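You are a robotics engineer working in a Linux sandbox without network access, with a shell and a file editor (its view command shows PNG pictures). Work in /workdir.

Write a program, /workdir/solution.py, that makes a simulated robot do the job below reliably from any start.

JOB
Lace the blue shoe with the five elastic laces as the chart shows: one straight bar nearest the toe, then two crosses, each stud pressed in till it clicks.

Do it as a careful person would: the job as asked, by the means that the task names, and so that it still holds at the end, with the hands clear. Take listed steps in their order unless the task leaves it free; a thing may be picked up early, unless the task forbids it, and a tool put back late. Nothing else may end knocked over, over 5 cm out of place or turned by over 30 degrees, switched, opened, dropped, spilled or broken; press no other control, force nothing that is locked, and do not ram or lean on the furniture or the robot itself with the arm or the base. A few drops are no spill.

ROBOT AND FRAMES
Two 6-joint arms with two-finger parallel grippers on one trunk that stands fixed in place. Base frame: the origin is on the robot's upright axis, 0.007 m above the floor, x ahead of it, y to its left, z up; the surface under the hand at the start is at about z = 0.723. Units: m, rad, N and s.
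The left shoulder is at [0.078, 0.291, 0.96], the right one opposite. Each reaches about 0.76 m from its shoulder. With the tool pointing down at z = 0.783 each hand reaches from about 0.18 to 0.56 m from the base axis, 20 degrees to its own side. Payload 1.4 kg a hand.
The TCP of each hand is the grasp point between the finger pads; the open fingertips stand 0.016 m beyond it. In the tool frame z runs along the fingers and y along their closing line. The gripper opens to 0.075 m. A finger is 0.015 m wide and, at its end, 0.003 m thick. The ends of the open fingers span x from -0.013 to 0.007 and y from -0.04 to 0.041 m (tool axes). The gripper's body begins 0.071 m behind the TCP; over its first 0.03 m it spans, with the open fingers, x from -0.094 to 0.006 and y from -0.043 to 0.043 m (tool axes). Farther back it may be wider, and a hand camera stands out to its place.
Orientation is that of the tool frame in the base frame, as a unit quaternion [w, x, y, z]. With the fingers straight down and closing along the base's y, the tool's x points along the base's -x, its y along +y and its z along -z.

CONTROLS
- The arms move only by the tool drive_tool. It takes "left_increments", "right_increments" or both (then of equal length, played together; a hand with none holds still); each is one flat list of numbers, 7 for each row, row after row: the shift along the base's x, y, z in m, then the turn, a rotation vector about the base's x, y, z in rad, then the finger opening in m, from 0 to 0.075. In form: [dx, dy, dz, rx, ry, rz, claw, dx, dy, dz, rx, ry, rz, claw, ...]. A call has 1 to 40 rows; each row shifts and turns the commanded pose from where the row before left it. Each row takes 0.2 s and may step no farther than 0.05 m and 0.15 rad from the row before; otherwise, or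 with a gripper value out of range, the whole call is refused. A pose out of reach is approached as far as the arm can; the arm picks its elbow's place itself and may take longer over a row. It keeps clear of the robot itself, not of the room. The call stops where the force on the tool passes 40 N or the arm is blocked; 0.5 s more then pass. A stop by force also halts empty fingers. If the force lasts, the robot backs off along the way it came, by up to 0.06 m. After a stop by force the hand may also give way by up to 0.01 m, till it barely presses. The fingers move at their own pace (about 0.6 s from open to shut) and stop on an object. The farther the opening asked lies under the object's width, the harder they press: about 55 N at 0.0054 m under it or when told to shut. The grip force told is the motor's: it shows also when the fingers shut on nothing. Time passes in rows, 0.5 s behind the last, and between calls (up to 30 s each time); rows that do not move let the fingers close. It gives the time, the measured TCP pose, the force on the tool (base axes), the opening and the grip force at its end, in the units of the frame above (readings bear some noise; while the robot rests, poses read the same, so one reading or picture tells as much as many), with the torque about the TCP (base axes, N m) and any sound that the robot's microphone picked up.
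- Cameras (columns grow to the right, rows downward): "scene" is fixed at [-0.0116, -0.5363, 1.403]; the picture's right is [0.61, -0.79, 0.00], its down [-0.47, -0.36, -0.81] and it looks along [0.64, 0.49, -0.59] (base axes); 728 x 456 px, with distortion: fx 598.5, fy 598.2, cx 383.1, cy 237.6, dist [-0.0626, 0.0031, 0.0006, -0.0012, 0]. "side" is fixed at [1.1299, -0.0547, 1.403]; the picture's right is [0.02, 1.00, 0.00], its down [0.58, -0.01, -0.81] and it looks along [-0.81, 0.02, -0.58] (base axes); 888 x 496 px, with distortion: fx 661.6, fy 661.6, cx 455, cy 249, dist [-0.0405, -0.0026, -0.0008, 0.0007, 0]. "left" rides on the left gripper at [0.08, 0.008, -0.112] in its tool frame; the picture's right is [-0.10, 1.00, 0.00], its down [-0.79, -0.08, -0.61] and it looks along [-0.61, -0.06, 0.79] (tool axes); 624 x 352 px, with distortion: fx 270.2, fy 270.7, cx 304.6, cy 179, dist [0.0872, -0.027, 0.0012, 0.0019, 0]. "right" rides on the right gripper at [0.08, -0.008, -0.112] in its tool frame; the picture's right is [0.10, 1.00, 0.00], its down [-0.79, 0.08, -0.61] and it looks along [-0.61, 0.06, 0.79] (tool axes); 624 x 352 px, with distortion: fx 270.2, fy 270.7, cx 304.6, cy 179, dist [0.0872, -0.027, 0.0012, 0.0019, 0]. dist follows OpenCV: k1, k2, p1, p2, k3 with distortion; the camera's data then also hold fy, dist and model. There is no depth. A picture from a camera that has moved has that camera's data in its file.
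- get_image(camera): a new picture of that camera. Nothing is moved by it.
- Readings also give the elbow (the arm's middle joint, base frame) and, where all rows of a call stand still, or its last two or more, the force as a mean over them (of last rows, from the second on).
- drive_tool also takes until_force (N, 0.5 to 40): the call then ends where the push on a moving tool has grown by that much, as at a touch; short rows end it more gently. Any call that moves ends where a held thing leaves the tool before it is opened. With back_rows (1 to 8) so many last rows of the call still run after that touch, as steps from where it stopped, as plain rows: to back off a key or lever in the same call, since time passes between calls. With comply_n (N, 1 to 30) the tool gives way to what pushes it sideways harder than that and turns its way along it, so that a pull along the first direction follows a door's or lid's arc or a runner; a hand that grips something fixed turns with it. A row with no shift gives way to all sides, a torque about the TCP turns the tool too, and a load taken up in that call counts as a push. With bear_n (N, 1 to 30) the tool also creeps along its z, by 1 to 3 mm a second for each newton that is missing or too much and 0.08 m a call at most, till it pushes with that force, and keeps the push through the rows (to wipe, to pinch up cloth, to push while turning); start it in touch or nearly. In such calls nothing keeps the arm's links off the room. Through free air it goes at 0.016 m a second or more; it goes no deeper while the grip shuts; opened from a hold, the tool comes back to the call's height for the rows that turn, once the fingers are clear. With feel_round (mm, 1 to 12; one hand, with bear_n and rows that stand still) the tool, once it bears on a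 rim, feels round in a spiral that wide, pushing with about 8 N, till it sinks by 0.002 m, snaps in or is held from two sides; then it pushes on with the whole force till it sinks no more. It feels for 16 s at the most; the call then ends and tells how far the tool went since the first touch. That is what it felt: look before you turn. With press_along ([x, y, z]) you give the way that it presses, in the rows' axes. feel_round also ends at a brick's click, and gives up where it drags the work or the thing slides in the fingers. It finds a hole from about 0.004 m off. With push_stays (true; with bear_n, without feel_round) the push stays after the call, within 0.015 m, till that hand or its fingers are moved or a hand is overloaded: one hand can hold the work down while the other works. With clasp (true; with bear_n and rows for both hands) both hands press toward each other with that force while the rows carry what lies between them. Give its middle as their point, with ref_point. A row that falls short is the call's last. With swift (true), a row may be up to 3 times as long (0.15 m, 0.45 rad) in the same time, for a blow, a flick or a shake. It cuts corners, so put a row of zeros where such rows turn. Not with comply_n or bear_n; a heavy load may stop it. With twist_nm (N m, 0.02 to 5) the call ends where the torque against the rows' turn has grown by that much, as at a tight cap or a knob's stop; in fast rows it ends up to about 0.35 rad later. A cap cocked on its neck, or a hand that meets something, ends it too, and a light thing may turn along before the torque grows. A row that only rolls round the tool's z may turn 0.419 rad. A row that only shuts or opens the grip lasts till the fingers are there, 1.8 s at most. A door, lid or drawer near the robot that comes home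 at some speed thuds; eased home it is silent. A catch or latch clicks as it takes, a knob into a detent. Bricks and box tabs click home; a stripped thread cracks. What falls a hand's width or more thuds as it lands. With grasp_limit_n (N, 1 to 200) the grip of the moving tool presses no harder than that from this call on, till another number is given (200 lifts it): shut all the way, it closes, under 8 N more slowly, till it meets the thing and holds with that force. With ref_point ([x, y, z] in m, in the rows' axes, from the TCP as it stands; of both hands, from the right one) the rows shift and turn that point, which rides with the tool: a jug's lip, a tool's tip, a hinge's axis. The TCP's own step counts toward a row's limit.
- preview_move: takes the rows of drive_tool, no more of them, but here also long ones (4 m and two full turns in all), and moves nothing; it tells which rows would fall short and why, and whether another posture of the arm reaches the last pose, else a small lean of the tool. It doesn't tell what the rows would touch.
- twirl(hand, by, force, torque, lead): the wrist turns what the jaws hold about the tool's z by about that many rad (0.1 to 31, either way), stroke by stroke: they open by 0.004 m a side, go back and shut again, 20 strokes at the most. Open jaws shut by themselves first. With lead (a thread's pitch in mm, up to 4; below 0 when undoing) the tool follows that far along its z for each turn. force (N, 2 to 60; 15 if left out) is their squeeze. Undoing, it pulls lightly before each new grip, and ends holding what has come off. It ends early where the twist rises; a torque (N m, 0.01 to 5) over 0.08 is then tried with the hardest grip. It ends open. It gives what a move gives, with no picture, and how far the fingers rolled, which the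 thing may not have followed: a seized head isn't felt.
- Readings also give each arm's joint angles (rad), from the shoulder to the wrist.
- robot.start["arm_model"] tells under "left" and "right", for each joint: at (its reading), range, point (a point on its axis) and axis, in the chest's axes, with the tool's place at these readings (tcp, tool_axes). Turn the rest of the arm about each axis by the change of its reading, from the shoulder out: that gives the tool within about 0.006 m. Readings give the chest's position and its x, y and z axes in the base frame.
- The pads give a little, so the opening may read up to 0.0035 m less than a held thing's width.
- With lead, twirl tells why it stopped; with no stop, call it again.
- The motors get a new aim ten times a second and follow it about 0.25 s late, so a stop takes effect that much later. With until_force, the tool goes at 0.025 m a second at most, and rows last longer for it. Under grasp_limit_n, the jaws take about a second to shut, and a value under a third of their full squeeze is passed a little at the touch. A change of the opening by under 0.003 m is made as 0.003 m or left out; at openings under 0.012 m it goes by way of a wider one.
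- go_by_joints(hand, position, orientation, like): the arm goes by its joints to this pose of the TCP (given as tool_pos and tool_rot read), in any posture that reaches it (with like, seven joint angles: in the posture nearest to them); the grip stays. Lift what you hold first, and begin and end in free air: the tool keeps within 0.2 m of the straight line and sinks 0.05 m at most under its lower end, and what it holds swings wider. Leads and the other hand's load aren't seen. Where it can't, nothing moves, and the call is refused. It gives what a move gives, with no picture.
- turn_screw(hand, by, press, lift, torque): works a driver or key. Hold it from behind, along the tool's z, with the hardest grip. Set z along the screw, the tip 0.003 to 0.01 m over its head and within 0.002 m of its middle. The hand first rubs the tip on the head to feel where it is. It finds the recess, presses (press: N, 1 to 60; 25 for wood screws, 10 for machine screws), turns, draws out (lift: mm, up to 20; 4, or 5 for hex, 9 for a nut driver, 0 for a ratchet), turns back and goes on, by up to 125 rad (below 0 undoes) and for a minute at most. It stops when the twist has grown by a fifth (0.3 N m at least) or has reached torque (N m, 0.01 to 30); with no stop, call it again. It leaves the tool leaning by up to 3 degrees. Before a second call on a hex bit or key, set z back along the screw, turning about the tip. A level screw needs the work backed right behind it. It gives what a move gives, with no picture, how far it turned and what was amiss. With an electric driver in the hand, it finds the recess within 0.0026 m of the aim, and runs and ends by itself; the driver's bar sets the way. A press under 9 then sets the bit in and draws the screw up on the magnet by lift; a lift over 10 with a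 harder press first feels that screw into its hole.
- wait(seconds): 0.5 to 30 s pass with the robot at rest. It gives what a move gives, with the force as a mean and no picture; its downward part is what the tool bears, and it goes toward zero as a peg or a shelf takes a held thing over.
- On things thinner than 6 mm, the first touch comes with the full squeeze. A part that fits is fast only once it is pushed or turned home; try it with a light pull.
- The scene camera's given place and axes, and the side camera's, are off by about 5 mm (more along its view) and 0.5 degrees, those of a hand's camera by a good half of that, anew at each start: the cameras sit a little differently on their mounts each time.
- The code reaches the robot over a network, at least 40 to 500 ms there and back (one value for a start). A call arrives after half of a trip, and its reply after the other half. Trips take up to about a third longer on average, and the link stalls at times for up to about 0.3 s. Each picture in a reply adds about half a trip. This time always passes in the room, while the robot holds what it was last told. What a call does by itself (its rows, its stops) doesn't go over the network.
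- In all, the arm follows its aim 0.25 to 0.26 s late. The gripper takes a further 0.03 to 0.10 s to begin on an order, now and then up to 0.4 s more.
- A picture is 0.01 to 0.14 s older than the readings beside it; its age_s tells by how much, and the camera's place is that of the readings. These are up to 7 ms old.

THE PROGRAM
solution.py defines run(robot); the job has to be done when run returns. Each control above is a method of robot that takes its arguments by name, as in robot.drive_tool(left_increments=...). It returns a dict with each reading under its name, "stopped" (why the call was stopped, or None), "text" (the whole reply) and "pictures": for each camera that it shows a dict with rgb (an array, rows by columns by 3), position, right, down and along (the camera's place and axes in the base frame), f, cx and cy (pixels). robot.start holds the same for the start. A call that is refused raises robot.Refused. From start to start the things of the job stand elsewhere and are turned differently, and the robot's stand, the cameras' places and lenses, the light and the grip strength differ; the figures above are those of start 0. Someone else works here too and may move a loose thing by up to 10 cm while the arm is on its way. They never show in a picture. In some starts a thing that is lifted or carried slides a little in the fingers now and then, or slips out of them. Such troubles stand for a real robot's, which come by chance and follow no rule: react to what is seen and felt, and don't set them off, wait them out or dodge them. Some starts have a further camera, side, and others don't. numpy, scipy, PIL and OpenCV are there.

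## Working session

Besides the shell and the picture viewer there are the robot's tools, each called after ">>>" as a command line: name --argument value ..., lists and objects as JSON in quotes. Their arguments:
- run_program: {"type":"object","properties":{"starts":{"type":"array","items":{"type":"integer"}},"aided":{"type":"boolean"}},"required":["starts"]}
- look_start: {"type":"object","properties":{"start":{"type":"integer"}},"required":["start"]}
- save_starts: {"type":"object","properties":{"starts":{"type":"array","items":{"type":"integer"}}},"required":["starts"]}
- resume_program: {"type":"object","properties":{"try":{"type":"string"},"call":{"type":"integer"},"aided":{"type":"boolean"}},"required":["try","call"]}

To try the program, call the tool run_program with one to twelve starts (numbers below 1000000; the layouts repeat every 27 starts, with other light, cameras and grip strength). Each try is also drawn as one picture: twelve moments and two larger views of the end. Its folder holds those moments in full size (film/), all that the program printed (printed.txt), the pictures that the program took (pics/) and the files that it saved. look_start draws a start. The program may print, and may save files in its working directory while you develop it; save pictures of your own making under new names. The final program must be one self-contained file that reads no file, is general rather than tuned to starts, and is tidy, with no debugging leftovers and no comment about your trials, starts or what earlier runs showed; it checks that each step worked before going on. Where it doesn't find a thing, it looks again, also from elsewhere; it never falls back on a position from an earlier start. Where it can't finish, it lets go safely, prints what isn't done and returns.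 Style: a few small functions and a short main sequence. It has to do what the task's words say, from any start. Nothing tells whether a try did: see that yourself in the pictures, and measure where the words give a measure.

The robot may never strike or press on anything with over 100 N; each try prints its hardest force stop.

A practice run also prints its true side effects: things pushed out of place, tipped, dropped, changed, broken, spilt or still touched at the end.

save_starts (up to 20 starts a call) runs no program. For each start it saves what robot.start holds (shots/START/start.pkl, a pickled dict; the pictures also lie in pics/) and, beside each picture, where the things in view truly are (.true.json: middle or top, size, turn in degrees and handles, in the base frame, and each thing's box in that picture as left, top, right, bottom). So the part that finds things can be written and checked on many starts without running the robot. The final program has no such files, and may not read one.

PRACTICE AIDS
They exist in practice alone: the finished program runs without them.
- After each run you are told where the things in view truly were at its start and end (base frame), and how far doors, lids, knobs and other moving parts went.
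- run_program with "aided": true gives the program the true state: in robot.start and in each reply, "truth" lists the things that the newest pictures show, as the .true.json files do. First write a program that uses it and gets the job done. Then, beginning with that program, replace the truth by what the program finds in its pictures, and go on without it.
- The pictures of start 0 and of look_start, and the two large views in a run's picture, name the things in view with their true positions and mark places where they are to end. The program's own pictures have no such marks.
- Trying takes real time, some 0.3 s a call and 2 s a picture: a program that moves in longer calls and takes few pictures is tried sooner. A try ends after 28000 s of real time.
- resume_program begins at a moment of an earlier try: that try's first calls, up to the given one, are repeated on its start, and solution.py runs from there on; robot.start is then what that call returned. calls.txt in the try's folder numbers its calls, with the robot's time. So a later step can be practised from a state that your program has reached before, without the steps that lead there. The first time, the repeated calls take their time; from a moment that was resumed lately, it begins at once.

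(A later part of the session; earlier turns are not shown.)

>>> run_program --starts '[100,101,102,103,104,105,106,107,108]' --aided true

```text
start 100: the program ran to its end; ended at 764 s after 317 calls; force stops 0; side effects: none; picture: runs/057_start100/film.png
truly, at the start (base frame, m): orange elastic lace middle [0.587, 0.097, 0.746]; lace stud middle [0.557, 0.106, 0.746], turned -108.0 degrees; lace stud middle [0.616, 0.087, 0.746], turned 72.0 degrees; orange elastic lace middle [0.574, 0.057, 0.746]; lace stud middle [0.545, 0.066, 0.746], turned -108.0 degrees; lace stud middle [0.604, 0.047, 0.746], turned 72.0 degrees; orange elastic lace middle [0.562, 0.016, 0.746]; lace stud middle [0.532, 0.026, 0.746], turned -108.0 degrees; lace stud middle [0.591, 0.007, 0.746], turned 72.0 degrees; orange elastic lace middle [0.549, -0.024, 0.746]; lace stud middle [0.519, -0.014, 0.746], turned -108.0 degrees; lace stud middle [0.578, -0.033, 0.746], turned 72.0 degrees; orange elastic lace middle [0.536, -0.064, 0.746]; lace stud middle [0.507, -0.054, 0.746], turned -108.0 degrees; lace stud middle [0.566, -0.073, 0.746], turned 72.0 degrees; blue shoe tongue middle [0.487, -0.384, 0.83], turned to -6.5 degrees (shut -43.0, open 0.0)
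truly, at the end (base frame, m): orange elastic lace middle [0.447, -0.374, 0.823]; lace stud middle [0.435, -0.393, 0.824], turned -20.0 degrees; lace stud middle [0.448, -0.35, 0.824], turned 163.0 degrees; orange elastic lace middle [0.574, 0.057, 0.746]; lace stud middle [0.545, 0.066, 0.746], turned -108.0 degrees; lace stud middle [0.604, 0.047, 0.746], turned 72.0 degrees; orange elastic lace middle [0.561, 0.017, 0.746]; lace stud middle [0.532, 0.026, 0.746], turned -108.0 degrees; lace stud middle [0.591, 0.007, 0.746], turned 72.0 degrees; orange elastic lace middle [0.549, -0.024, 0.746]; lace stud middle [0.519, -0.014, 0.746], turned -108.0 degrees; lace stud middle [0.578, -0.033, 0.746], turned 72.0 degrees; orange elastic lace middle [0.536, -0.064, 0.746]; lace stud middle [0.507, -0.054, 0.746], turned -108.0 degrees; lace stud middle [0.566, -0.073, 0.746], turned 72.0 degrees; blue shoe tongue middle [0.487, -0.385, 0.83], turned to -6.6 degrees (shut -43.0, open 0.0)
truly, parts that move: blue shoe tongue turns from -43 (shut) to 0 (open) degrees: -6.5 at the start, -6.6 to -6.5 on the way, -6.6 at the end
MODE ('lift', 'left', 1)
Trying again: slipped (injected).
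Trying again: enough for the test.
Trying again: enough for the test.
Trying again: enough for the test.
Trying again: enough for the test.
Trying again: enough for the test.
Trying again: enough for the test.
Trying again: enough for the test.
Trying again: enough for the test.
Trying again: enough for the test.
_TROUBLES', 9): raise RuntimeError('enough')
                                                       ^^^^^^^^^^^^^^^^^^^^^^^^^^^^
RuntimeError: enough

start 101: the program ran to its end; ended at 762 s after 353 calls; force stops 0; side effects: none; picture: runs/057_start101/film.png
truly, at the start (base frame, m): orange elastic lace middle [0.565, 0.003, 0.746]; lace stud middle [0.535, 0.005, 0.746], turned -93.0 degrees; lace stud middle [0.596, 0.001, 0.746], turned 87.0 degrees; orange elastic lace middle [0.563, -0.039, 0.746]; lace stud middle [0.532, -0.037, 0.746], turned -93.0 degrees; lace stud middle [0.594, -0.041, 0.746], turned 87.0 degrees; orange elastic lace middle [0.561, -0.081, 0.746]; lace stud middle [0.53, -0.079, 0.746], turned -93.0 degrees; lace stud middle [0.592, -0.082, 0.746], turned 87.0 degrees; orange elastic lace middle [0.559, -0.123, 0.746]; lace stud middle [0.528, -0.121, 0.746], turned -93.0 degrees; lace stud middle [0.59, -0.124, 0.746], turned 87.0 degrees; orange elastic lace middle [0.557, -0.165, 0.746]; lace stud middle [0.526, -0.163, 0.746], turned -93.0 degrees; lace stud middle [0.587, -0.166, 0.746], turned 87.0 degrees; blue shoe tongue middle [0.465, -0.376, 0.83], turned to -6.5 degrees (shut -43.0, open 0.0)
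truly, at the end (base frame, m): orange elastic lace middle [0.427, -0.368, 0.827]; lace stud middle [0.425, -0.345, 0.825], turned -172.0 degrees; lace stud middle [0.416, -0.389, 0.824], turned -6.0 degrees; orange elastic lace middle [0.563, -0.039, 0.746]; lace stud middle [0.532, -0.037, 0.746], turned -93.0 degrees; lace stud middle [0.594, -0.041, 0.746], turned 87.0 degrees; orange elastic lace middle [0.561, -0.081, 0.746]; lace stud middle [0.53, -0.079, 0.746], turned -93.0 degrees; lace stud middle [0.592, -0.082, 0.746], turned 87.0 degrees; orange elastic lace middle [0.559, -0.123, 0.746]; lace stud middle [0.528, -0.121, 0.746], turned -93.0 degrees; lace stud middle [0.59, -0.124, 0.746], turned 87.0 degrees; orange elastic lace middle [0.557, -0.165, 0.746]; lace stud middle [0.526, -0.163, 0.746], turned -93.0 degrees; lace stud middle [0.587, -0.166, 0.746], turned 87.0 degrees; blue shoe tongue middle [0.467, -0.377, 0.83], turned to -6.6 degrees (shut -43.0, open 0.0)
truly, parts that move: blue shoe tongue turns from -43 (shut) to 0 (open) degrees: -6.5 at the start, -6.6 to -6.5 on the way, -6.6 at the end
MODE ('hand_over', 'left', 0.1)
Trying again: slipped (injected).
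Trying again: something is in the way of the left hand.
Trying again: enough for the test.
Trying again: enough for the test.
Trying again: enough for the test.
Trying again: enough for the test.
Trying again: enough for the test.
Trying again: enough for the test.
Trying again: enough for the test.
Trying again: enough for the test.
_TROUBLES', 9): raise RuntimeError('enough')
                                                       ^^^^^^^^^^^^^^^^^^^^^^^^^^^^
RuntimeError: enough

start 102: the program ran to its end; ended at 739 s after 324 calls; force stops 0; side effects: none; picture: runs/057_start102/film.png
truly, at the start (base frame, m): orange elastic lace middle [0.588, 0.206, 0.751]; lace stud middle [0.558, 0.213, 0.751], turned -104.0 degrees; lace stud middle [0.618, 0.198, 0.751], turned 76.0 degrees; orange elastic lace middle [0.578, 0.165, 0.751]; lace stud middle [0.548, 0.173, 0.751], turned -104.0 degrees; lace stud middle [0.608, 0.157, 0.751], turned 76.0 degrees; orange elastic lace middle [0.567, 0.124, 0.751]; lace stud middle [0.537, 0.132, 0.751], turned -104.0 degrees; lace stud middle [0.597, 0.117, 0.751], turned 76.0 degrees; orange elastic lace middle [0.557, 0.084, 0.751]; lace stud middle [0.527, 0.091, 0.751], turned -104.0 degrees; lace stud middle [0.587, 0.076, 0.751], turned 76.0 degrees; orange elastic lace middle [0.547, 0.043, 0.751]; lace stud middle [0.516, 0.05, 0.751], turned -104.0 degrees; lace stud middle [0.577, 0.035, 0.751], turned 76.0 degrees; blue shoe tongue middle [0.537, -0.342, 0.835], turned to -6.5 degrees (shut -43.0, open 0.0)
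truly, at the end (base frame, m): orange elastic lace middle [0.588, 0.206, 0.751]; lace stud middle [0.558, 0.213, 0.751], turned -104.0 degrees; lace stud middle [0.618, 0.198, 0.751], turned 76.0 degrees; orange elastic lace middle [0.486, -0.343, 0.827]; lace stud middle [0.492, -0.321, 0.828], turned -178.0 degrees; lace stud middle [0.492, -0.365, 0.829], turned 0.0 degrees; orange elastic lace middle [0.567, 0.124, 0.751]; lace stud middle [0.537, 0.132, 0.751], turned -104.0 degrees; lace stud middle [0.597, 0.117, 0.751], turned 76.0 degrees; orange elastic lace middle [0.557, 0.084, 0.751]; lace stud middle [0.527, 0.091, 0.751], turned -104.0 degrees; lace stud middle [0.587, 0.076, 0.751], turned 76.0 degrees; orange elastic lace middle [0.546, 0.043, 0.751]; lace stud middle [0.516, 0.05, 0.751], turned -104.0 degrees; lace stud middle [0.577, 0.035, 0.751], turned 76.0 degrees; blue shoe tongue middle [0.54, -0.343, 0.834], turned to -6.6 degrees (shut -43.0, open 0.0)
truly, parts that move: blue shoe tongue turns from -43 (shut) to 0 (open) degrees: -6.5 at the start, -6.6 to -6.5 on the way, -6.6 at the end
MODE ('hand_over', 'left', 1)
Trying again: slipped (injected).
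Trying again: enough for the test.
Trying again: enough for the test.
Trying again: enough for the test.
Trying again: enough for the test.
Trying again: enough for the test.
Trying again: enough for the test.
Trying again: enough for the test.
Trying again: enough for the test.
Trying again: enough for the test.
_TROUBLES', 9): raise RuntimeError('enough')
                                                       ^^^^^^^^^^^^^^^^^^^^^^^^^^^^
RuntimeError: enough

start 103: the program ran to its end; ended at 797 s after 347 calls; force stops 0; side effects: none; picture: runs/057_start103/film.png
truly, at the start (base frame, m): orange elastic lace middle [0.602, 0.112, 0.749]; lace stud middle [0.571, 0.111, 0.749], turned -89.0 degrees; lace stud middle [0.633, 0.113, 0.749], turned 91.0 degrees; orange elastic lace middle [0.603, 0.07, 0.749]; lace stud middle [0.572, 0.069, 0.749], turned -89.0 degrees; lace stud middle [0.634, 0.071, 0.749], turned 91.0 degrees; orange elastic lace middle [0.604, 0.028, 0.749]; lace stud middle [0.573, 0.027, 0.749], turned -89.0 degrees; lace stud middle [0.635, 0.029, 0.749], turned 91.0 degrees; orange elastic lace middle [0.605, -0.014, 0.749]; lace stud middle [0.574, -0.015, 0.749], turned -89.0 degrees; lace stud middle [0.636, -0.013, 0.749], turned 91.0 degrees; orange elastic lace middle [0.606, -0.056, 0.749]; lace stud middle [0.575, -0.057, 0.749], turned -89.0 degrees; lace stud middle [0.637, -0.055, 0.749], turned 91.0 degrees; blue shoe tongue middle [0.49, -0.332, 0.833], turned to -6.5 degrees (shut -43.0, open 0.0)
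truly, at the end (base frame, m): orange elastic lace middle [0.444, -0.33, 0.824]; lace stud middle [0.446, -0.306, 0.827], turned -175.0 degrees; lace stud middle [0.442, -0.35, 0.828], turned -7.0 degrees; orange elastic lace middle [0.603, 0.07, 0.749]; lace stud middle [0.572, 0.069, 0.749], turned -89.0 degrees; lace stud middle [0.634, 0.071, 0.749], turned 91.0 degrees; orange elastic lace middle [0.604, 0.028, 0.749]; lace stud middle [0.573, 0.027, 0.749], turned -89.0 degrees; lace stud middle [0.635, 0.029, 0.749], turned 91.0 degrees; orange elastic lace middle [0.605, -0.014, 0.749]; lace stud middle [0.574, -0.015, 0.749], turned -89.0 degrees; lace stud middle [0.636, -0.013, 0.749], turned 91.0 degrees; orange elastic lace middle [0.606, -0.056, 0.749]; lace stud middle [0.575, -0.057, 0.749], turned -89.0 degrees; lace stud middle [0.637, -0.055, 0.749], turned 91.0 degrees; blue shoe tongue middle [0.492, -0.332, 0.833], turned to -6.5 degrees (shut -43.0, open 0.0)
truly, parts that move: blue shoe tongue turns from -43 (shut) to 0 (open) degrees: -6.5 at the start, -6.5 to -6.5 on the way, -6.5 at the end
MODE ('lay_across', 'right', 0.3)
Taking a new grip: slipped (injected).
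Trying again: enough for the test.
Trying again: enough for the test.
Trying again: enough for the test.
Trying again: enough for the test.
Trying again: enough for the test.
Trying again: enough for the test.
Trying again: enough for the test.
Trying again: enough for the test.
Trying again: enough for the test.
_TROUBLES', 9): raise RuntimeError('enough')
                                                       ^^^^^^^^^^^^^^^^^^^^^^^^^^^^
RuntimeError: enough

start 104: the program ran to its end; ended at 812 s after 353 calls; force stops 0; side effects: none; picture: runs/057_start104/film.png
truly, at the start (base frame, m): orange elastic lace middle [0.59, 0.114, 0.755]; lace stud middle [0.559, 0.113, 0.755], turned -87.0 degrees; lace stud middle [0.621, 0.116, 0.755], turned 93.0 degrees; orange elastic lace middle [0.592, 0.072, 0.755]; lace stud middle [0.561, 0.071, 0.755], turned -87.0 degrees; lace stud middle [0.623, 0.074, 0.755], turned 93.0 degrees; orange elastic lace middle [0.594, 0.03, 0.755]; lace stud middle [0.563, 0.029, 0.755], turned -87.0 degrees; lace stud middle [0.625, 0.032, 0.755], turned 93.0 degrees; orange elastic lace middle [0.596, -0.012, 0.755]; lace stud middle [0.565, -0.013, 0.755], turned -87.0 degrees; lace stud middle [0.627, -0.01, 0.755], turned 93.0 degrees; orange elastic lace middle [0.598, -0.053, 0.755]; lace stud middle [0.567, -0.055, 0.755], turned -87.0 degrees; lace stud middle [0.629, -0.052, 0.755], turned 93.0 degrees; blue shoe tongue middle [0.527, -0.347, 0.839], turned to -6.5 degrees (shut -43.0, open 0.0)
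truly, at the end (base frame, m): orange elastic lace middle [0.481, -0.346, 0.831]; lace stud middle [0.48, -0.321, 0.833], turned 176.0 degrees; lace stud middle [0.479, -0.366, 0.833], turned -1.0 degrees; orange elastic lace middle [0.592, 0.072, 0.755]; lace stud middle [0.561, 0.071, 0.755], turned -87.0 degrees; lace stud middle [0.623, 0.074, 0.755], turned 93.0 degrees; orange elastic lace middle [0.594, 0.03, 0.755]; lace stud middle [0.563, 0.029, 0.755], turned -87.0 degrees; lace stud middle [0.625, 0.032, 0.755], turned 93.0 degrees; orange elastic lace middle [0.596, -0.012, 0.755]; lace stud middle [0.565, -0.013, 0.755], turned -87.0 degrees; lace stud middle [0.627, -0.01, 0.755], turned 93.0 degrees; orange elastic lace middle [0.598, -0.053, 0.755]; lace stud middle [0.567, -0.055, 0.755], turned -87.0 degrees; lace stud middle [0.629, -0.052, 0.755], turned 93.0 degrees; blue shoe tongue middle [0.527, -0.345, 0.839], turned to -6.6 degrees (shut -43.0, open 0.0)
truly, parts that move: blue shoe tongue turns from -43 (shut) to 0 (open) degrees: -6.5 at the start, -6.6 to -6.5 on the way, -6.6 at the end
MODE ('lay_across', 'right', 0.45)
Taking a new grip: slipped (injected).
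Taking a new grip: the peg keeps missing its eyelet.
Trying again: enough for the test.
Trying again: enough for the test.
Trying again: enough for the test.
Trying again: enough for the test.
Trying again: enough for the test.
Trying again: enough for the test.
Trying again: enough for the test.
Trying again: enough for the test.
_TROUBLES', 9): raise RuntimeError('enough')
                                                       ^^^^^^^^^^^^^^^^^^^^^^^^^^^^
RuntimeError: enough

start 105: the program ran to its end; ended at 587 s after 276 calls; force stops 0; side effects: none; picture: runs/057_start105/film.png
truly, at the start (base frame, m): orange elastic lace middle [0.546, 0.135, 0.755]; lace stud middle [0.516, 0.132, 0.755], turned -85.0 degrees; lace stud middle [0.577, 0.138, 0.755], turned 95.0 degrees; orange elastic lace middle [0.55, 0.093, 0.755]; lace stud middle [0.52, 0.09, 0.755], turned -85.0 degrees; lace stud middle [0.581, 0.096, 0.755], turned 95.0 degrees; orange elastic lace middle [0.554, 0.052, 0.755]; lace stud middle [0.524, 0.049, 0.755], turned -85.0 degrees; lace stud middle [0.585, 0.054, 0.755], turned 95.0 degrees; orange elastic lace middle [0.558, 0.01, 0.755]; lace stud middle [0.528, 0.007, 0.755], turned -85.0 degrees; lace stud middle [0.589, 0.013, 0.755], turned 95.0 degrees; orange elastic lace middle [0.562, -0.032, 0.755]; lace stud middle [0.532, -0.035, 0.755], turned -85.0 degrees; lace stud middle [0.593, -0.029, 0.755], turned 95.0 degrees; blue shoe tongue middle [0.539, -0.272, 0.839], turned to -6.5 degrees (shut -43.0, open 0.0)
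truly, at the end (base frame, m): orange elastic lace middle [0.498, -0.274, 0.833]; lace stud middle [0.493, -0.296, 0.833], turned 0.0 degrees; lace stud middle [0.492, -0.251, 0.833], turned -151.0 degrees; orange elastic lace middle [0.55, 0.093, 0.755]; lace stud middle [0.52, 0.09, 0.755], turned -84.0 degrees; lace stud middle [0.581, 0.096, 0.755], turned 95.0 degrees; orange elastic lace middle [0.554, 0.051, 0.755]; lace stud middle [0.524, 0.049, 0.755], turned -85.0 degrees; lace stud middle [0.585, 0.054, 0.755], turned 95.0 degrees; orange elastic lace middle [0.558, 0.01, 0.755]; lace stud middle [0.528, 0.007, 0.755], turned -85.0 degrees; lace stud middle [0.589, 0.013, 0.755], turned 95.0 degrees; orange elastic lace middle [0.562, -0.032, 0.755]; lace stud middle [0.532, -0.035, 0.755], turned -84.0 degrees; lace stud middle [0.593, -0.029, 0.755], turned 95.0 degrees; blue shoe tongue middle [0.54, -0.272, 0.839], turned to -6.5 degrees (shut -43.0, open 0.0)
truly, parts that move: blue shoe tongue turns from -43 (shut) to 0 (open) degrees: -6.5 at the start, -6.5 to -6.5 on the way, -6.5 at the end
MODE ('lay_across', 'right', 0.6)
Taking a new grip: slipped (injected).
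Trying again: enough for the test.
Trying again: enough for the test.
Trying again: enough for the test.
Trying again: enough for the test.
Trying again: enough for the test.
Trying again: enough for the test.
Trying again: enough for the test.
Trying again: enough for the test.
Trying again: enough for the test.
_TROUBLES', 9): raise RuntimeError('enough')
                                                       ^^^^^^^^^^^^^^^^^^^^^^^^^^^^
RuntimeError: enough

start 106: the program ran to its end; ended at 771 s after 304 calls; force stops 0; side effects: none; picture: runs/057_start106/film.png
truly, at the start (base frame, m): orange elastic lace middle [0.56, 0.129, 0.742]; lace stud middle [0.529, 0.126, 0.742], turned -85.0 degrees; lace stud middle [0.591, 0.131, 0.742], turned 95.0 degrees; orange elastic lace middle [0.564, 0.087, 0.742]; lace stud middle [0.533, 0.084, 0.742], turned -85.0 degrees; lace stud middle [0.595, 0.089, 0.742], turned 95.0 degrees; orange elastic lace middle [0.567, 0.045, 0.742]; lace stud middle [0.536, 0.043, 0.742], turned -85.0 degrees; lace stud middle [0.598, 0.048, 0.742], turned 95.0 degrees; orange elastic lace middle [0.571, 0.003, 0.742]; lace stud middle [0.54, 0.001, 0.742], turned -85.0 degrees; lace stud middle [0.602, 0.006, 0.742], turned 95.0 degrees; orange elastic lace middle [0.574, -0.039, 0.742]; lace stud middle [0.543, -0.041, 0.742], turned -85.0 degrees; lace stud middle [0.605, -0.036, 0.742], turned 95.0 degrees; blue shoe tongue middle [0.536, -0.329, 0.826], turned to -6.5 degrees (shut -43.0, open 0.0)
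truly, at the end (base frame, m): orange elastic lace middle [0.49, -0.327, 0.817]; lace stud middle [0.488, -0.349, 0.82], turned 2.0 degrees; lace stud middle [0.49, -0.305, 0.82], turned 151.0 degrees; orange elastic lace middle [0.564, 0.087, 0.742]; lace stud middle [0.533, 0.084, 0.742], turned -85.0 degrees; lace stud middle [0.595, 0.089, 0.742], turned 95.0 degrees; orange elastic lace middle [0.567, 0.045, 0.742]; lace stud middle [0.536, 0.042, 0.742], turned -85.0 degrees; lace stud middle [0.598, 0.048, 0.742], turned 95.0 degrees; orange elastic lace middle [0.571, 0.003, 0.742]; lace stud middle [0.54, 0.001, 0.742], turned -85.0 degrees; lace stud middle [0.602, 0.006, 0.742], turned 95.0 degrees; orange elastic lace middle [0.574, -0.039, 0.742]; lace stud middle [0.543, -0.041, 0.742], turned -85.0 degrees; lace stud middle [0.605, -0.036, 0.742], turned 95.0 degrees; blue shoe tongue middle [0.537, -0.329, 0.826], turned to -6.5 degrees (shut -43.0, open 0.0)
truly, parts that move: blue shoe tongue turns from -43 (shut) to 0 (open) degrees: -6.5 at the start, -6.5 to -6.5 on the way, -6.5 at the end
MODE ('lay_across', 'right', 0.75)
Taking a new grip: slipped (injected).
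Taking a new grip: the stud cannot be brought to its eyelet in this grip.
Trying again: enough for the test.
Trying again: enough for the test.
Trying again: enough for the test.
Trying again: enough for the test.
Trying again: enough for the test.
Trying again: enough for the test.
Trying again: enough for the test.
Trying again: enough for the test.
_TROUBLES', 9): raise RuntimeError('enough')
                                                       ^^^^^^^^^^^^^^^^^^^^^^^^^^^^
RuntimeError: enough

start 107: the program ran to its end; ended at 1118 s after 536 calls; force stops 0; side effects: none; picture: runs/057_start107/film.png
truly, at the start (base frame, m): orange elastic lace middle [0.639, 0.11, 0.75]; lace stud middle [0.611, 0.121, 0.75], turned -112.0 degrees; lace stud middle [0.668, 0.098, 0.75], turned 68.0 degrees; orange elastic lace middle [0.624, 0.071, 0.75]; lace stud middle [0.595, 0.082, 0.75], turned -112.0 degrees; lace stud middle [0.653, 0.059, 0.75], turned 68.0 degrees; orange elastic lace middle [0.608, 0.032, 0.75]; lace stud middle [0.579, 0.043, 0.75], turned -112.0 degrees; lace stud middle [0.637, 0.02, 0.75], turned 68.0 degrees; orange elastic lace middle [0.593, -0.007, 0.75]; lace stud middle [0.564, 0.004, 0.75], turned -112.0 degrees; lace stud middle [0.622, -0.019, 0.75], turned 68.0 degrees; orange elastic lace middle [0.577, -0.046, 0.75]; lace stud middle [0.548, -0.035, 0.75], turned -112.0 degrees; lace stud middle [0.606, -0.058, 0.75], turned 68.0 degrees; blue shoe tongue middle [0.444, -0.406, 0.834], turned to -6.5 degrees (shut -43.0, open 0.0)
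truly, at the end (base frame, m): orange elastic lace middle [0.639, 0.11, 0.75]; lace stud middle [0.61, 0.121, 0.75], turned -112.0 degrees; lace stud middle [0.668, 0.098, 0.75], turned 68.0 degrees; orange elastic lace middle [0.33, -0.434, 0.764]; lace stud middle [0.355, -0.436, 0.764], turned -113.0 degrees; lace stud middle [0.306, -0.419, 0.766], turned 76.0 degrees; orange elastic lace middle [0.608, 0.032, 0.75]; lace stud middle [0.579, 0.043, 0.75], turned -112.0 degrees; lace stud middle [0.637, 0.02, 0.75], turned 68.0 degrees; orange elastic lace middle [0.593, -0.007, 0.75]; lace stud middle [0.564, 0.004, 0.75], turned -112.0 degrees; lace stud middle [0.622, -0.019, 0.75], turned 68.0 degrees; orange elastic lace middle [0.577, -0.046, 0.75]; lace stud middle [0.548, -0.035, 0.75], turned -112.0 degrees; lace stud middle [0.606, -0.058, 0.75], turned 68.0 degrees; blue shoe tongue middle [0.444, -0.406, 0.834], turned to -6.5 degrees (shut -43.0, open 0.0)
truly, parts that move: blue shoe tongue turns from -43 (shut) to 0 (open) degrees: -6.5 at the start, -6.5 to -6.5 on the way, -6.5 at the end
MODE ('lay_across', 'right', 1)
Taking a new grip: slipped (injected).
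Trying again: the right arm was stopped.
Trying again: the right arm was stopped.
Trying again: there is no room to take hold of the stud.
Trying again: the dropped lace is nowhere to be seen.
Trying again: the loose stud cannot be made out.
Trying again: the loose stud cannot be made out.
Trying again: the dropped lace is nowhere to be seen.
Trying again: the loose stud cannot be made out.
Trying again: the dropped lace is nowhere to be seen.
_TROUBLES', 9): raise RuntimeError('enough')
                                                       ^^^^^^^^^^^^^^^^^^^^^^^^^^^^
RuntimeError: enough

start 108: the program ran to its end; ended at 2024 s after 663 calls; force stops 0; side effects: none; picture: runs/057_start108/film.png
truly, at the start (base frame, m): orange elastic lace middle [0.536, 0.136, 0.75]; lace stud middle [0.506, 0.136, 0.75], turned -90.0 degrees; lace stud middle [0.567, 0.136, 0.75], turned 90.0 degrees; orange elastic lace middle [0.537, 0.094, 0.75]; lace stud middle [0.506, 0.094, 0.75], turned -90.0 degrees; lace stud middle [0.568, 0.094, 0.75], turned 90.0 degrees; orange elastic lace middle [0.537, 0.052, 0.75]; lace stud middle [0.506, 0.052, 0.75], turned -90.0 degrees; lace stud middle [0.568, 0.052, 0.75], turned 90.0 degrees; orange elastic lace middle [0.537, 0.01, 0.75]; lace stud middle [0.506, 0.01, 0.75], turned -90.0 degrees; lace stud middle [0.568, 0.01, 0.75], turned 90.0 degrees; orange elastic lace middle [0.537, -0.032, 0.75]; lace stud middle [0.506, -0.032, 0.75], turned -90.0 degrees; lace stud middle [0.568, -0.032, 0.75], turned 90.0 degrees; blue shoe tongue middle [0.508, -0.295, 0.834], turned to -6.5 degrees (shut -43.0, open 0.0)
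truly, at the end (base frame, m): orange elastic lace middle [0.462, -0.328, 0.817]; lace stud middle [0.459, -0.348, 0.795], turned 90.0 degrees; lace stud middle [0.465, -0.302, 0.824], turned 147.0 degrees; orange elastic lace middle [0.537, 0.094, 0.75]; lace stud middle [0.506, 0.094, 0.75], turned -90.0 degrees; lace stud middle [0.568, 0.094, 0.75], turned 90.0 degrees; orange elastic lace middle [0.537, 0.052, 0.75]; lace stud middle [0.506, 0.052, 0.75], turned -90.0 degrees; lace stud middle [0.568, 0.052, 0.75], turned 90.0 degrees; orange elastic lace middle [0.537, 0.01, 0.75]; lace stud middle [0.506, 0.01, 0.75], turned -90.0 degrees; lace stud middle [0.568, 0.01, 0.75], turned 90.0 degrees; orange elastic lace middle [0.537, -0.032, 0.75]; lace stud middle [0.506, -0.032, 0.75], turned -90.0 degrees; lace stud middle [0.568, -0.032, 0.75], turned 90.0 degrees; blue shoe tongue middle [0.508, -0.295, 0.834], turned to -6.5 degrees (shut -43.0, open 0.0)
truly, parts that move: blue shoe tongue turns from -43 (shut) to 0 (open) degrees: -6.5 at the start, -6.5 to -6.5 on the way, -6.5 at the end
MODE ('hover', 'right', 0.7)
Taking a new grip: slipped (injected).
Trying again: the loose stud cannot be made out.
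Trying again: the loose stud cannot be made out.
Trying again: the loose stud cannot be made out.
Trying again: the loose stud cannot be made out.
Trying again: the loose stud cannot be made out.
Trying again: the loose stud cannot be made out.
Trying again: the loose stud cannot be made out.
Trying again: the loose stud cannot be made out.
Trying again: the loose stud cannot be made out.
_TROUBLES', 9): raise RuntimeError('enough')
                                                       ^^^^^^^^^^^^^^^^^^^^^^^^^^^^
RuntimeError: enough
```

```bash
cd /workdir; for s in 107 108; do echo == $s; grep "STATE\|^loose\|TROUBLE\|^grasp\|^aim\|ERR\|REFUSED\|stopped\|reach\.\|blocked" runs/057_start$s/out.txt | cut -c1-210 | sed -n '8,48p'; done; ls runs/057_start108/film | tail -3
```

```text
== 107
==== STATE 88 seated []
!!!! TROUBLE slipped (injected) drive_<follow<travel<lay_across<insert<seat
==== STATE 98 seated []
!!!! TROUBLE the right arm was stopped drive<drive_<follow<travel<peek<find_loose<take_astray<advance<advance<lace
==== STATE 136 seated []
REFUSED go_by_joints it found no way there; nothing moved {'hand': 'right', 'position': [0.3075292871257907, -0.4182892762804643, 0.812959214798674], 'like': [-0.6608028474233207, 0.09430655757010567, 0.0, 2.51
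!!!! TROUBLE the right arm was stopped drive<drive_<follow<travel<peek<find_loose<take_astray<advance<advance<lace
REFUSED go_by_joints it found no way there; nothing moved {'hand': 'right', 'position': [0.3085704004473575, -0.4174635088362635, 0.8134205975302569], 'like': [-0.6539157978983874, 0.09114745601655183, 0.0, 2.5
==== STATE 172 seated []
   ERR true-believed [-2.13 -6.66  6.92] tilt 98 vs 54
loose [-22.3  -60.63 -43.87] [-0.64  0.75 -0.19] [-0.45 -0.56 -0.69] 0.844
   ERR true-believed [-0.04 -8.88  1.12] tilt 98 vs 79
!!!! TROUBLE there is no room to take hold of the stud best_of<choose_grasp<plan_pickup<take_loose<take_astray<advance<advance<lace
==== STATE 210 seated []
!!!! TROUBLE the dropped lace is nowhere to be seen find_dropped<take_astray<advance<advance<lace
==== STATE 282 seated []
!!!! TROUBLE the loose stud cannot be made out find_loose<take_astray<advance<advance<lace
==== STATE 322 seated []
!!!! TROUBLE the loose stud cannot be made out find_loose<take_astray<advance<advance<lace
==== STATE 362 seated []
!!!! TROUBLE the dropped lace is nowhere to be seen find_dropped<take_astray<advance<advance<lace
==== STATE 434 seated []
!!!! TROUBLE the loose stud cannot be made out find_loose<take_astray<advance<advance<lace
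==== STATE 474 seated []
!!!! TROUBLE the dropped lace is nowhere to be seen find_dropped<take_astray<advance<advance<lace
    if TROUBLES[0] > globals().get('MAX_TROUBLES', 9): raise RuntimeError('enough')
== 108
==== STATE 86 seated []
!!!! TROUBLE slipped (injected) drive_<follow<travel<hover<insert<seat
==== STATE 99 seated []
   ERR true-believed [-0.67  0.52 -0.16] tilt 65 vs 19
loose [11.84 -7.09 12.88] [ 0.36 -0.11 -0.93] [-0.13 -0.99  0.07] 0.545
   ERR true-believed [ 0.58  2.7  -1.88] tilt 65 vs 59
loose [12.29 -7.12 12.91] [ 0.89  0.05 -0.45] [-0.09 -0.95 -0.28] 0.53
!!!! TROUBLE the loose stud cannot be made out find_loose<take_astray<advance<advance<lace
==== STATE 163 seated []
   ERR true-believed [-0.17 -3.82 -1.64] tilt 65 vs 67
loose [11.63 -6.6  14.13] [-0.91 -0.08 -0.41] [ 0.03 -0.99  0.13] 0.575
   ERR true-believed [-0.06 -2.75 -4.04] tilt 65 vs 118
loose [11.67 -7.07 13.6 ] [-0.99 -0.06  0.15] [ 0.06 -1.   -0.01] 0.533
!!!! TROUBLE the loose stud cannot be made out find_loose<take_astray<advance<advance<lace
==== STATE 227 seated []
   ERR true-believed [-0.38 -2.89 -1.27] tilt 65 vs 67
loose [12.43 -6.77 13.33] [-0.8  -0.09 -0.59] [-0.01 -0.99  0.17] 0.614
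   ERR true-believed [ 0.6   2.5  -0.78] tilt 65 vs 61
loose [11.41 -7.13 13.19] [ 0.9   0.06 -0.43] [-0.07 -0.96 -0.27] 0.513
!!!! TROUBLE the loose stud cannot be made out find_loose<take_astray<advance<advance<lace
==== STATE 291 seated []
   ERR true-believed [ 0.04 -3.63 -1.19] tilt 65 vs 67
loose [11.97 -7.02 13.45] [-0.91 -0.1  -0.41] [ 0.05 -0.99  0.13] 0.608
   ERR true-believed [-0.09 -2.97 -4.38] tilt 65 vs 123
loose [12.54 -6.81 13.7 ] [-0.73 -0.1  -0.68] [-0.04 -0.98  0.19] 0.511
!!!! TROUBLE the loose stud cannot be made out find_loose<take_astray<advance<advance<lace
==== STATE 355 seated []
   ERR true-believed [-0.74 -2.75 -1.37] tilt 65 vs 69
loose [11.97 -6.88 14.03] [-0.78 -0.11 -0.62] [-0.08 -0.96  0.27] 0.604
   ERR true-believed [-0.44 -2.39 -4.2 ] tilt 65 vs 118
loose [12.14 -7.23 12.74] [-0.89 -0.04  0.46] [ 0.02 -1.   -0.05] 0.565
!!!! TROUBLE the loose stud cannot be made out find_loose<take_astray<advance<advance<lace
==== STATE 419 seated []
   ERR true-believed [-0.87 -2.49 -0.88] tilt 65 vs 55
loose [12.3  -6.85 13.51] [-0.82 -0.09 -0.56] [-0.   -0.99  0.16] 0.566
   ERR true-believed [ 0.06 -2.63 -4.22] tilt 65 vs 125
loose [11.85 -7.02 12.9 ] [-0.83 -0.06  0.55] [ 0.02 -1.   -0.08] 0.572
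!!!! TROUBLE the loose stud cannot be made out find_loose<take_astray<advance<advance<lace
==== STATE 483 seated []
   ERR true-believed [-0.11 -3.38 -1.28] tilt 65 vs 66
loose [11.67 -6.64 13.75] [-0.91 -0.09 -0.4 ] [ 0.05 -0.99  0.12] 0.585
09_1462s.png
10_1819s.png
11_2024s.png
```

```bash
cd /workdir && grep -B3 "arm was stopped" runs/057_start107/out.txt | cut -c1-420; cat src/d_stud.py; sed -n 1,40p src/b_arm.py | head -30
```

```text
   best to look 0.297
   best for the right hand to get there 0.005
  [123] r t=286.1 lag [   6  -90  153 -225   44  243] F [3.1, -3.7, -0.9] w 0.075 0.0  ["right hand out of reach, approached as far as the arm can: row 13 (row 13: the arm would meet the robot's body; short by 0.002 m and 0.07 rad)"]
!!!! TROUBLE the right arm was stopped drive<drive_<follow<travel<peek<find_loose<take_astray<advance<advance<lace
--
   best for the right hand to get there 0.005
  [161] r t=361.9 lag [   9  -86  148 -215   50  240] F [2.8, -4.0, -1.2] w 0.075 0.1  ["right hand out of reach, approached as far as the arm can: row 13 (row 13: the arm would meet the robot's body; short by 0.002 m and 0.07 rad)"]
REFUSED go_by_joints it found no way there; nothing moved {'hand': 'right', 'position': [0.3075292871257907, -0.4182892762804643, 0.812959214798674], 'like': [-0.6608028474233207, 0.09430655757010567, 0.0, 2.512543143937131, 0.17219421898700255, 1.0799618056464935, -0.5371275318581338], 'orientation': [0.27917194352809166, 0.015246208510414434, 0.9550249303739373, 0.0987823943679296]}
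!!!! TROUBLE the right arm was stopped drive<drive_<follow<travel<peek<find_loose<take_astray<advance<advance<lace
# ---------------------------------------------------------------- studs in pictures

ZOOM = 3


class Patch:
    """A part of a picture as two maps: the distance to anything orange, and to an edge of it."""

    def __init__(self, view, point, reach):
        self.view, self.size = view, view.pixel_size(point)
        half = int(reach / self.size) + 1
        self.corner = view.project(point).round() - half
        rgb = cv2.getRectSubPix(view.rgb, (2 * half + 1,) * 2, tuple(self.corner + half))
        rgb = blur(cv2.resize(rgb, None, fx=ZOOM, fy=ZOOM, interpolation=cv2.INTER_CUBIC), 1.6)
        self.to_orange = self.distances(warm(rgb))
        lines = cv2.Canny(rgb.clip(0, 255).astype(np.uint8), 10, 20, L2gradient=True) > 0
        self.to_edge = blur(self.distances(lines & (self.to_orange < self.size)), 0.7)

    def distances(self, mask):
        return cv2.distanceTransform((~mask).astype(np.uint8), cv2.DIST_L2, 5).clip(0, 999) * self.size / ZOOM

    def lookup(self, points):
        pixels = (self.view.project(points) - self.corner + 0.5) * ZOOM - 0.5
        pixels = pixels.clip(0, len(self.to_edge) - 1)
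        return sample(self.to_edge, pixels), sample(self.to_orange, pixels, 0)


def stud_outline(stud, eye):
    """Points on the edges of studs as seen from `eye`, and the weight of each as evidence."""
    sight = unit(stud.p - eye)
    along = dot(sight, stud.z)[..., None]
    across, facing_eye = np.sqrt(1 - along ** 2), Pose(stud.p, axes(stud.z, -np.sign(along) * sight))
    arc = (circle(HEAD_RADIUS - BEVEL, 18) + UP * (HEAD_HALF - BEVEL))[np.arange(-4, 5)]
    sides = grid([0], [BEVEL - HEAD_RADIUS, HEAD_RADIUS - BEVEL], [-3 * MM, 0, 3 * MM])
    head = facing_eye(np.r_[arc, -arc, sides])
    rims = np.r_[arc * [1, 1, -1], arc * [-1, 1, 1]] * 1.11

    def aside(points):
        offset = points - stud.p[..., None, :]
        return offset - sight[..., None, :] * dot(offset, sight[..., None, :])[..., None]

    peg = np.r_[grid([0], [-PEG_RADIUS, PEG_RADIUS], [7 * MM, 8.7 * MM]), [PEG_TIP] * 2]
    cord = stud(grid(MM * np.array([8, 10, 12]), [0], [CORD_LEVEL]))
    flank = CORD_RADIUS * unit(np.cross(stud.x, sight))[..., None, :]
    cord_shows = 0.7 * np.clip(norm(aside(cord)) / MM - 7, 0, 1)
    peg_shows = np.clip(((peg[:, 2] - HEAD_HALF) * across - HEAD_RADIUS * abs(along)) / MM - 0.5, 0, 1)
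    apart = np.minimum(3 * across, 1)
    inner = 0.5 * apart * np.minimum(3 * abs(along), 1) * np.ones(9)
    weights = [np.ones(18) + 0 * along, apart * np.ones(6), inner * (along > 0), inner * (along < 0),
               peg_shows, cord_shows, cord_shows]
    points = [head + BEVEL * unit(aside(head)), facing_eye(np.r_[rims, peg]), cord + flank, cord - flank]
    return np.concatenate(points, -2), np.concatenate(weights, -1)


def stud_score(stud, patches, shows=lambda points: 1, strict=1.5):
    """How well studs in these poses match the pictures; about 1 for a stud in plain view."""
    total = 0
    for patch in patches:
        points, weights = stud_outline(stud, patch.view.pose.p)
        to_edge, to_orange = patch.lookup(points)
        match = 1.2 / (1 + (to_edge / (0.6 * MM)) ** 2) - 0.2 - np.clip(to_orange / MM - 0.5, 0, strict)
        total = total + dot(match, weights * shows(points)) / 26
    return total / len(patches)


def fit_stud(views, guess, shift, spin, **options):
    """The stud's pose within about `shift` and `spin` (along its own axes) of the guess, and its score."""
    patches = [Patch(view, guess.p, 0.02 + 2 * np.max(shift)) for view in views]
    spread = np.r_[shift * np.ones(3), spin * np.ones(3)]

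    def placed(x):
        return guess @ Pose().nudged(x * spread)

    def score(x):
        return stud_score(placed(x), patches, **options) - 0.01 * dot(x, x)

    x, _ = anneal(score, np.random.default_rng(0).normal(size=(4000, 6)), 0.4)
    return placed(x), stud_score(placed(x), patches, **options)


def refind(view, stud, least=0.2, reach=5 * MM):
    """The stud shifted across the line of sight to where the picture shows it."""
    steps = np.linspace(-reach, reach, 41)
    tries = stud + grid(steps, steps, [0]) @ axes(stud.p - view.pose.p, view.pose.x).T
    scores = stud_score(tries, [Patch(view, stud.p, 0.025)], strict=0.3)
    best = np.argmax(scores - (norm(tries.p - stud.p) / 0.012) ** 2)
    note_draw(view, tries[best])
    note("refind", (tries.p[best] - stud.p) @ view.pose.R * 1e3, scores[best])
    if scores[best] < least:
        raise Trouble("the stud is not where it was")
    return tries[best]


def spots(views, places, known=(), least=0.25):
    """Up to four places where the pictures agree on a stud's head other than the known ones, the clearest first."""
    total = 0
    for view in views:
        r, g, b = np.moveaxis(blur(view.rgb, 1), -1, 0)
        image, hidden = np.clip(np.minimum(r - g, 2 * (g - b)) / (r + 30), 0, 1), np.zeros(r.shape)
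        for head in known:
            cv2.fillConvexPoly(hidden, cv2.convexHull(view.project(head).round().astype(np.int32)), 1)
        pixels, size = view.project(places)[:, None], view.pixel_size(places)[:, None, None]
        inner, outer = (pixels + circle(radius, 12)[:, :2] / size for radius in (4.8 * MM, 8.5 * MM))
        filled = np.sort(sample(image, inner, 0), 1)[:, :4].mean(1)
        around = np.sort(sample(image * (1 - hidden), outer, 0), 1)[:, 3:9].mean(1)
        total += np.sqrt(np.maximum(filled - around, 0)) * (1 - 0.6 * sample(hidden, inner, 0).mean(1)) / len(views)
    found = []
    while total.max() > least and len(found) < 4:
        note("spot", places[total.argmax()] * 1e3, total.max())
        found.append(places[total.argmax()])
        total[norm(places - found[-1]) < 0.012] = 0
    return found


def fit_any_way(views, near, likely):
    """The pose of a stud that lies any way round near a place, and its score; `likely` breaks ties for its peg's way."""
    patches = [Patch(view, near, 0.025) for view in views]
    tips = np.repeat(sphere(300), 8, 0)
    tries = Pose(near, axes(tips, np.random.default_rng(0).normal(size=tips.shape)))
    scores, found = stud_score(tries, patches), []
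    for _ in range(8):
        guess = tries[scores.argmax()]
        scores[tips @ guess.z > 0.75] = -np.inf
        found.append(fit_stud(views, guess, 1.5 * MM, [0.35, 0.35, 1.5]))
    note("find_stud", [(s.z.round(1).tolist(), round(float(c), 2)) for s, c in sorted(found, key=lambda f: -f[1])[:5]])
    return max(found, key=lambda pair: pair[1] + 0.04 * pair[0].z @ likely)


def find_stud(views, near, likely):
    """The same, done a second time with each camera shifted a little so that the pictures agree."""
    stud, _ = fit_any_way(views, near, likely)
    views = [view.at(view.pose + (stud.p - refind(view, stud, -np.inf, 1.8 * MM).p)) for view in views]
    return fit_any_way(views, stud.p, likely)


# ---------------------------------------------------------------- arms

SHOULDER_OUT, UPPER_ARM, FOREARM, FOREARM_BEND, WRIST = 0.02, 0.264, 0.25224, 0.2402, 0.074
TCP_FROM_WRIST = np.array([0.044, 0, 0.1663])
JOINTS = [0, 1, 3, 4, 5, 6]
STIFFNESS = np.array([80, 80, 80, 12, 12, 11])
FRICTION_LAG = np.array([[7, 22, 14, 12, 19, 14], [-7, -29, -18, -14, -16, -14]]) * 1e-3
GEAR_PLAY = np.array([3.1, 1.5, 0.6, 1, 1.8, 1.2]) * 1e-3


def sag(q):
    """How far the arm's weight bends each joint beyond its reading."""
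    _, lift, elbow, wrist, swing, _ = np.moveaxis(q, -1, 0)
    pitch = lift + elbow + wrist
    fore = 5.2 * np.sin(lift + elbow - FOREARM_BEND) + 1.7 * np.sin(pitch)
    return 1e-3 * np.stack([0 * lift, 9 * np.sin(lift) + fore, fore, 10 * np.sin(pitch),
                            -6.5 * np.cos(pitch) * np.cos(swing), 0 * lift], -1)


class Arm:
    """Kinematics and motion of one arm. Joint friction is met by commanding each joint a little ahead."""

    def __init__(self, robot, side):
        self.robot, self.side = robot, side
        self.sign = 1 if side == "right" else -1
        self.base = np.array([0.06, -0.3 * self.sign, 0.96])
        self.low, self.high = np.array(robot.start["arm_model"][side]["range"])[JOINTS].T
        self.set_errors(np.zeros(14))
        self.lag = FRICTION_LAG.copy()
        self.mount = self.held = None
```

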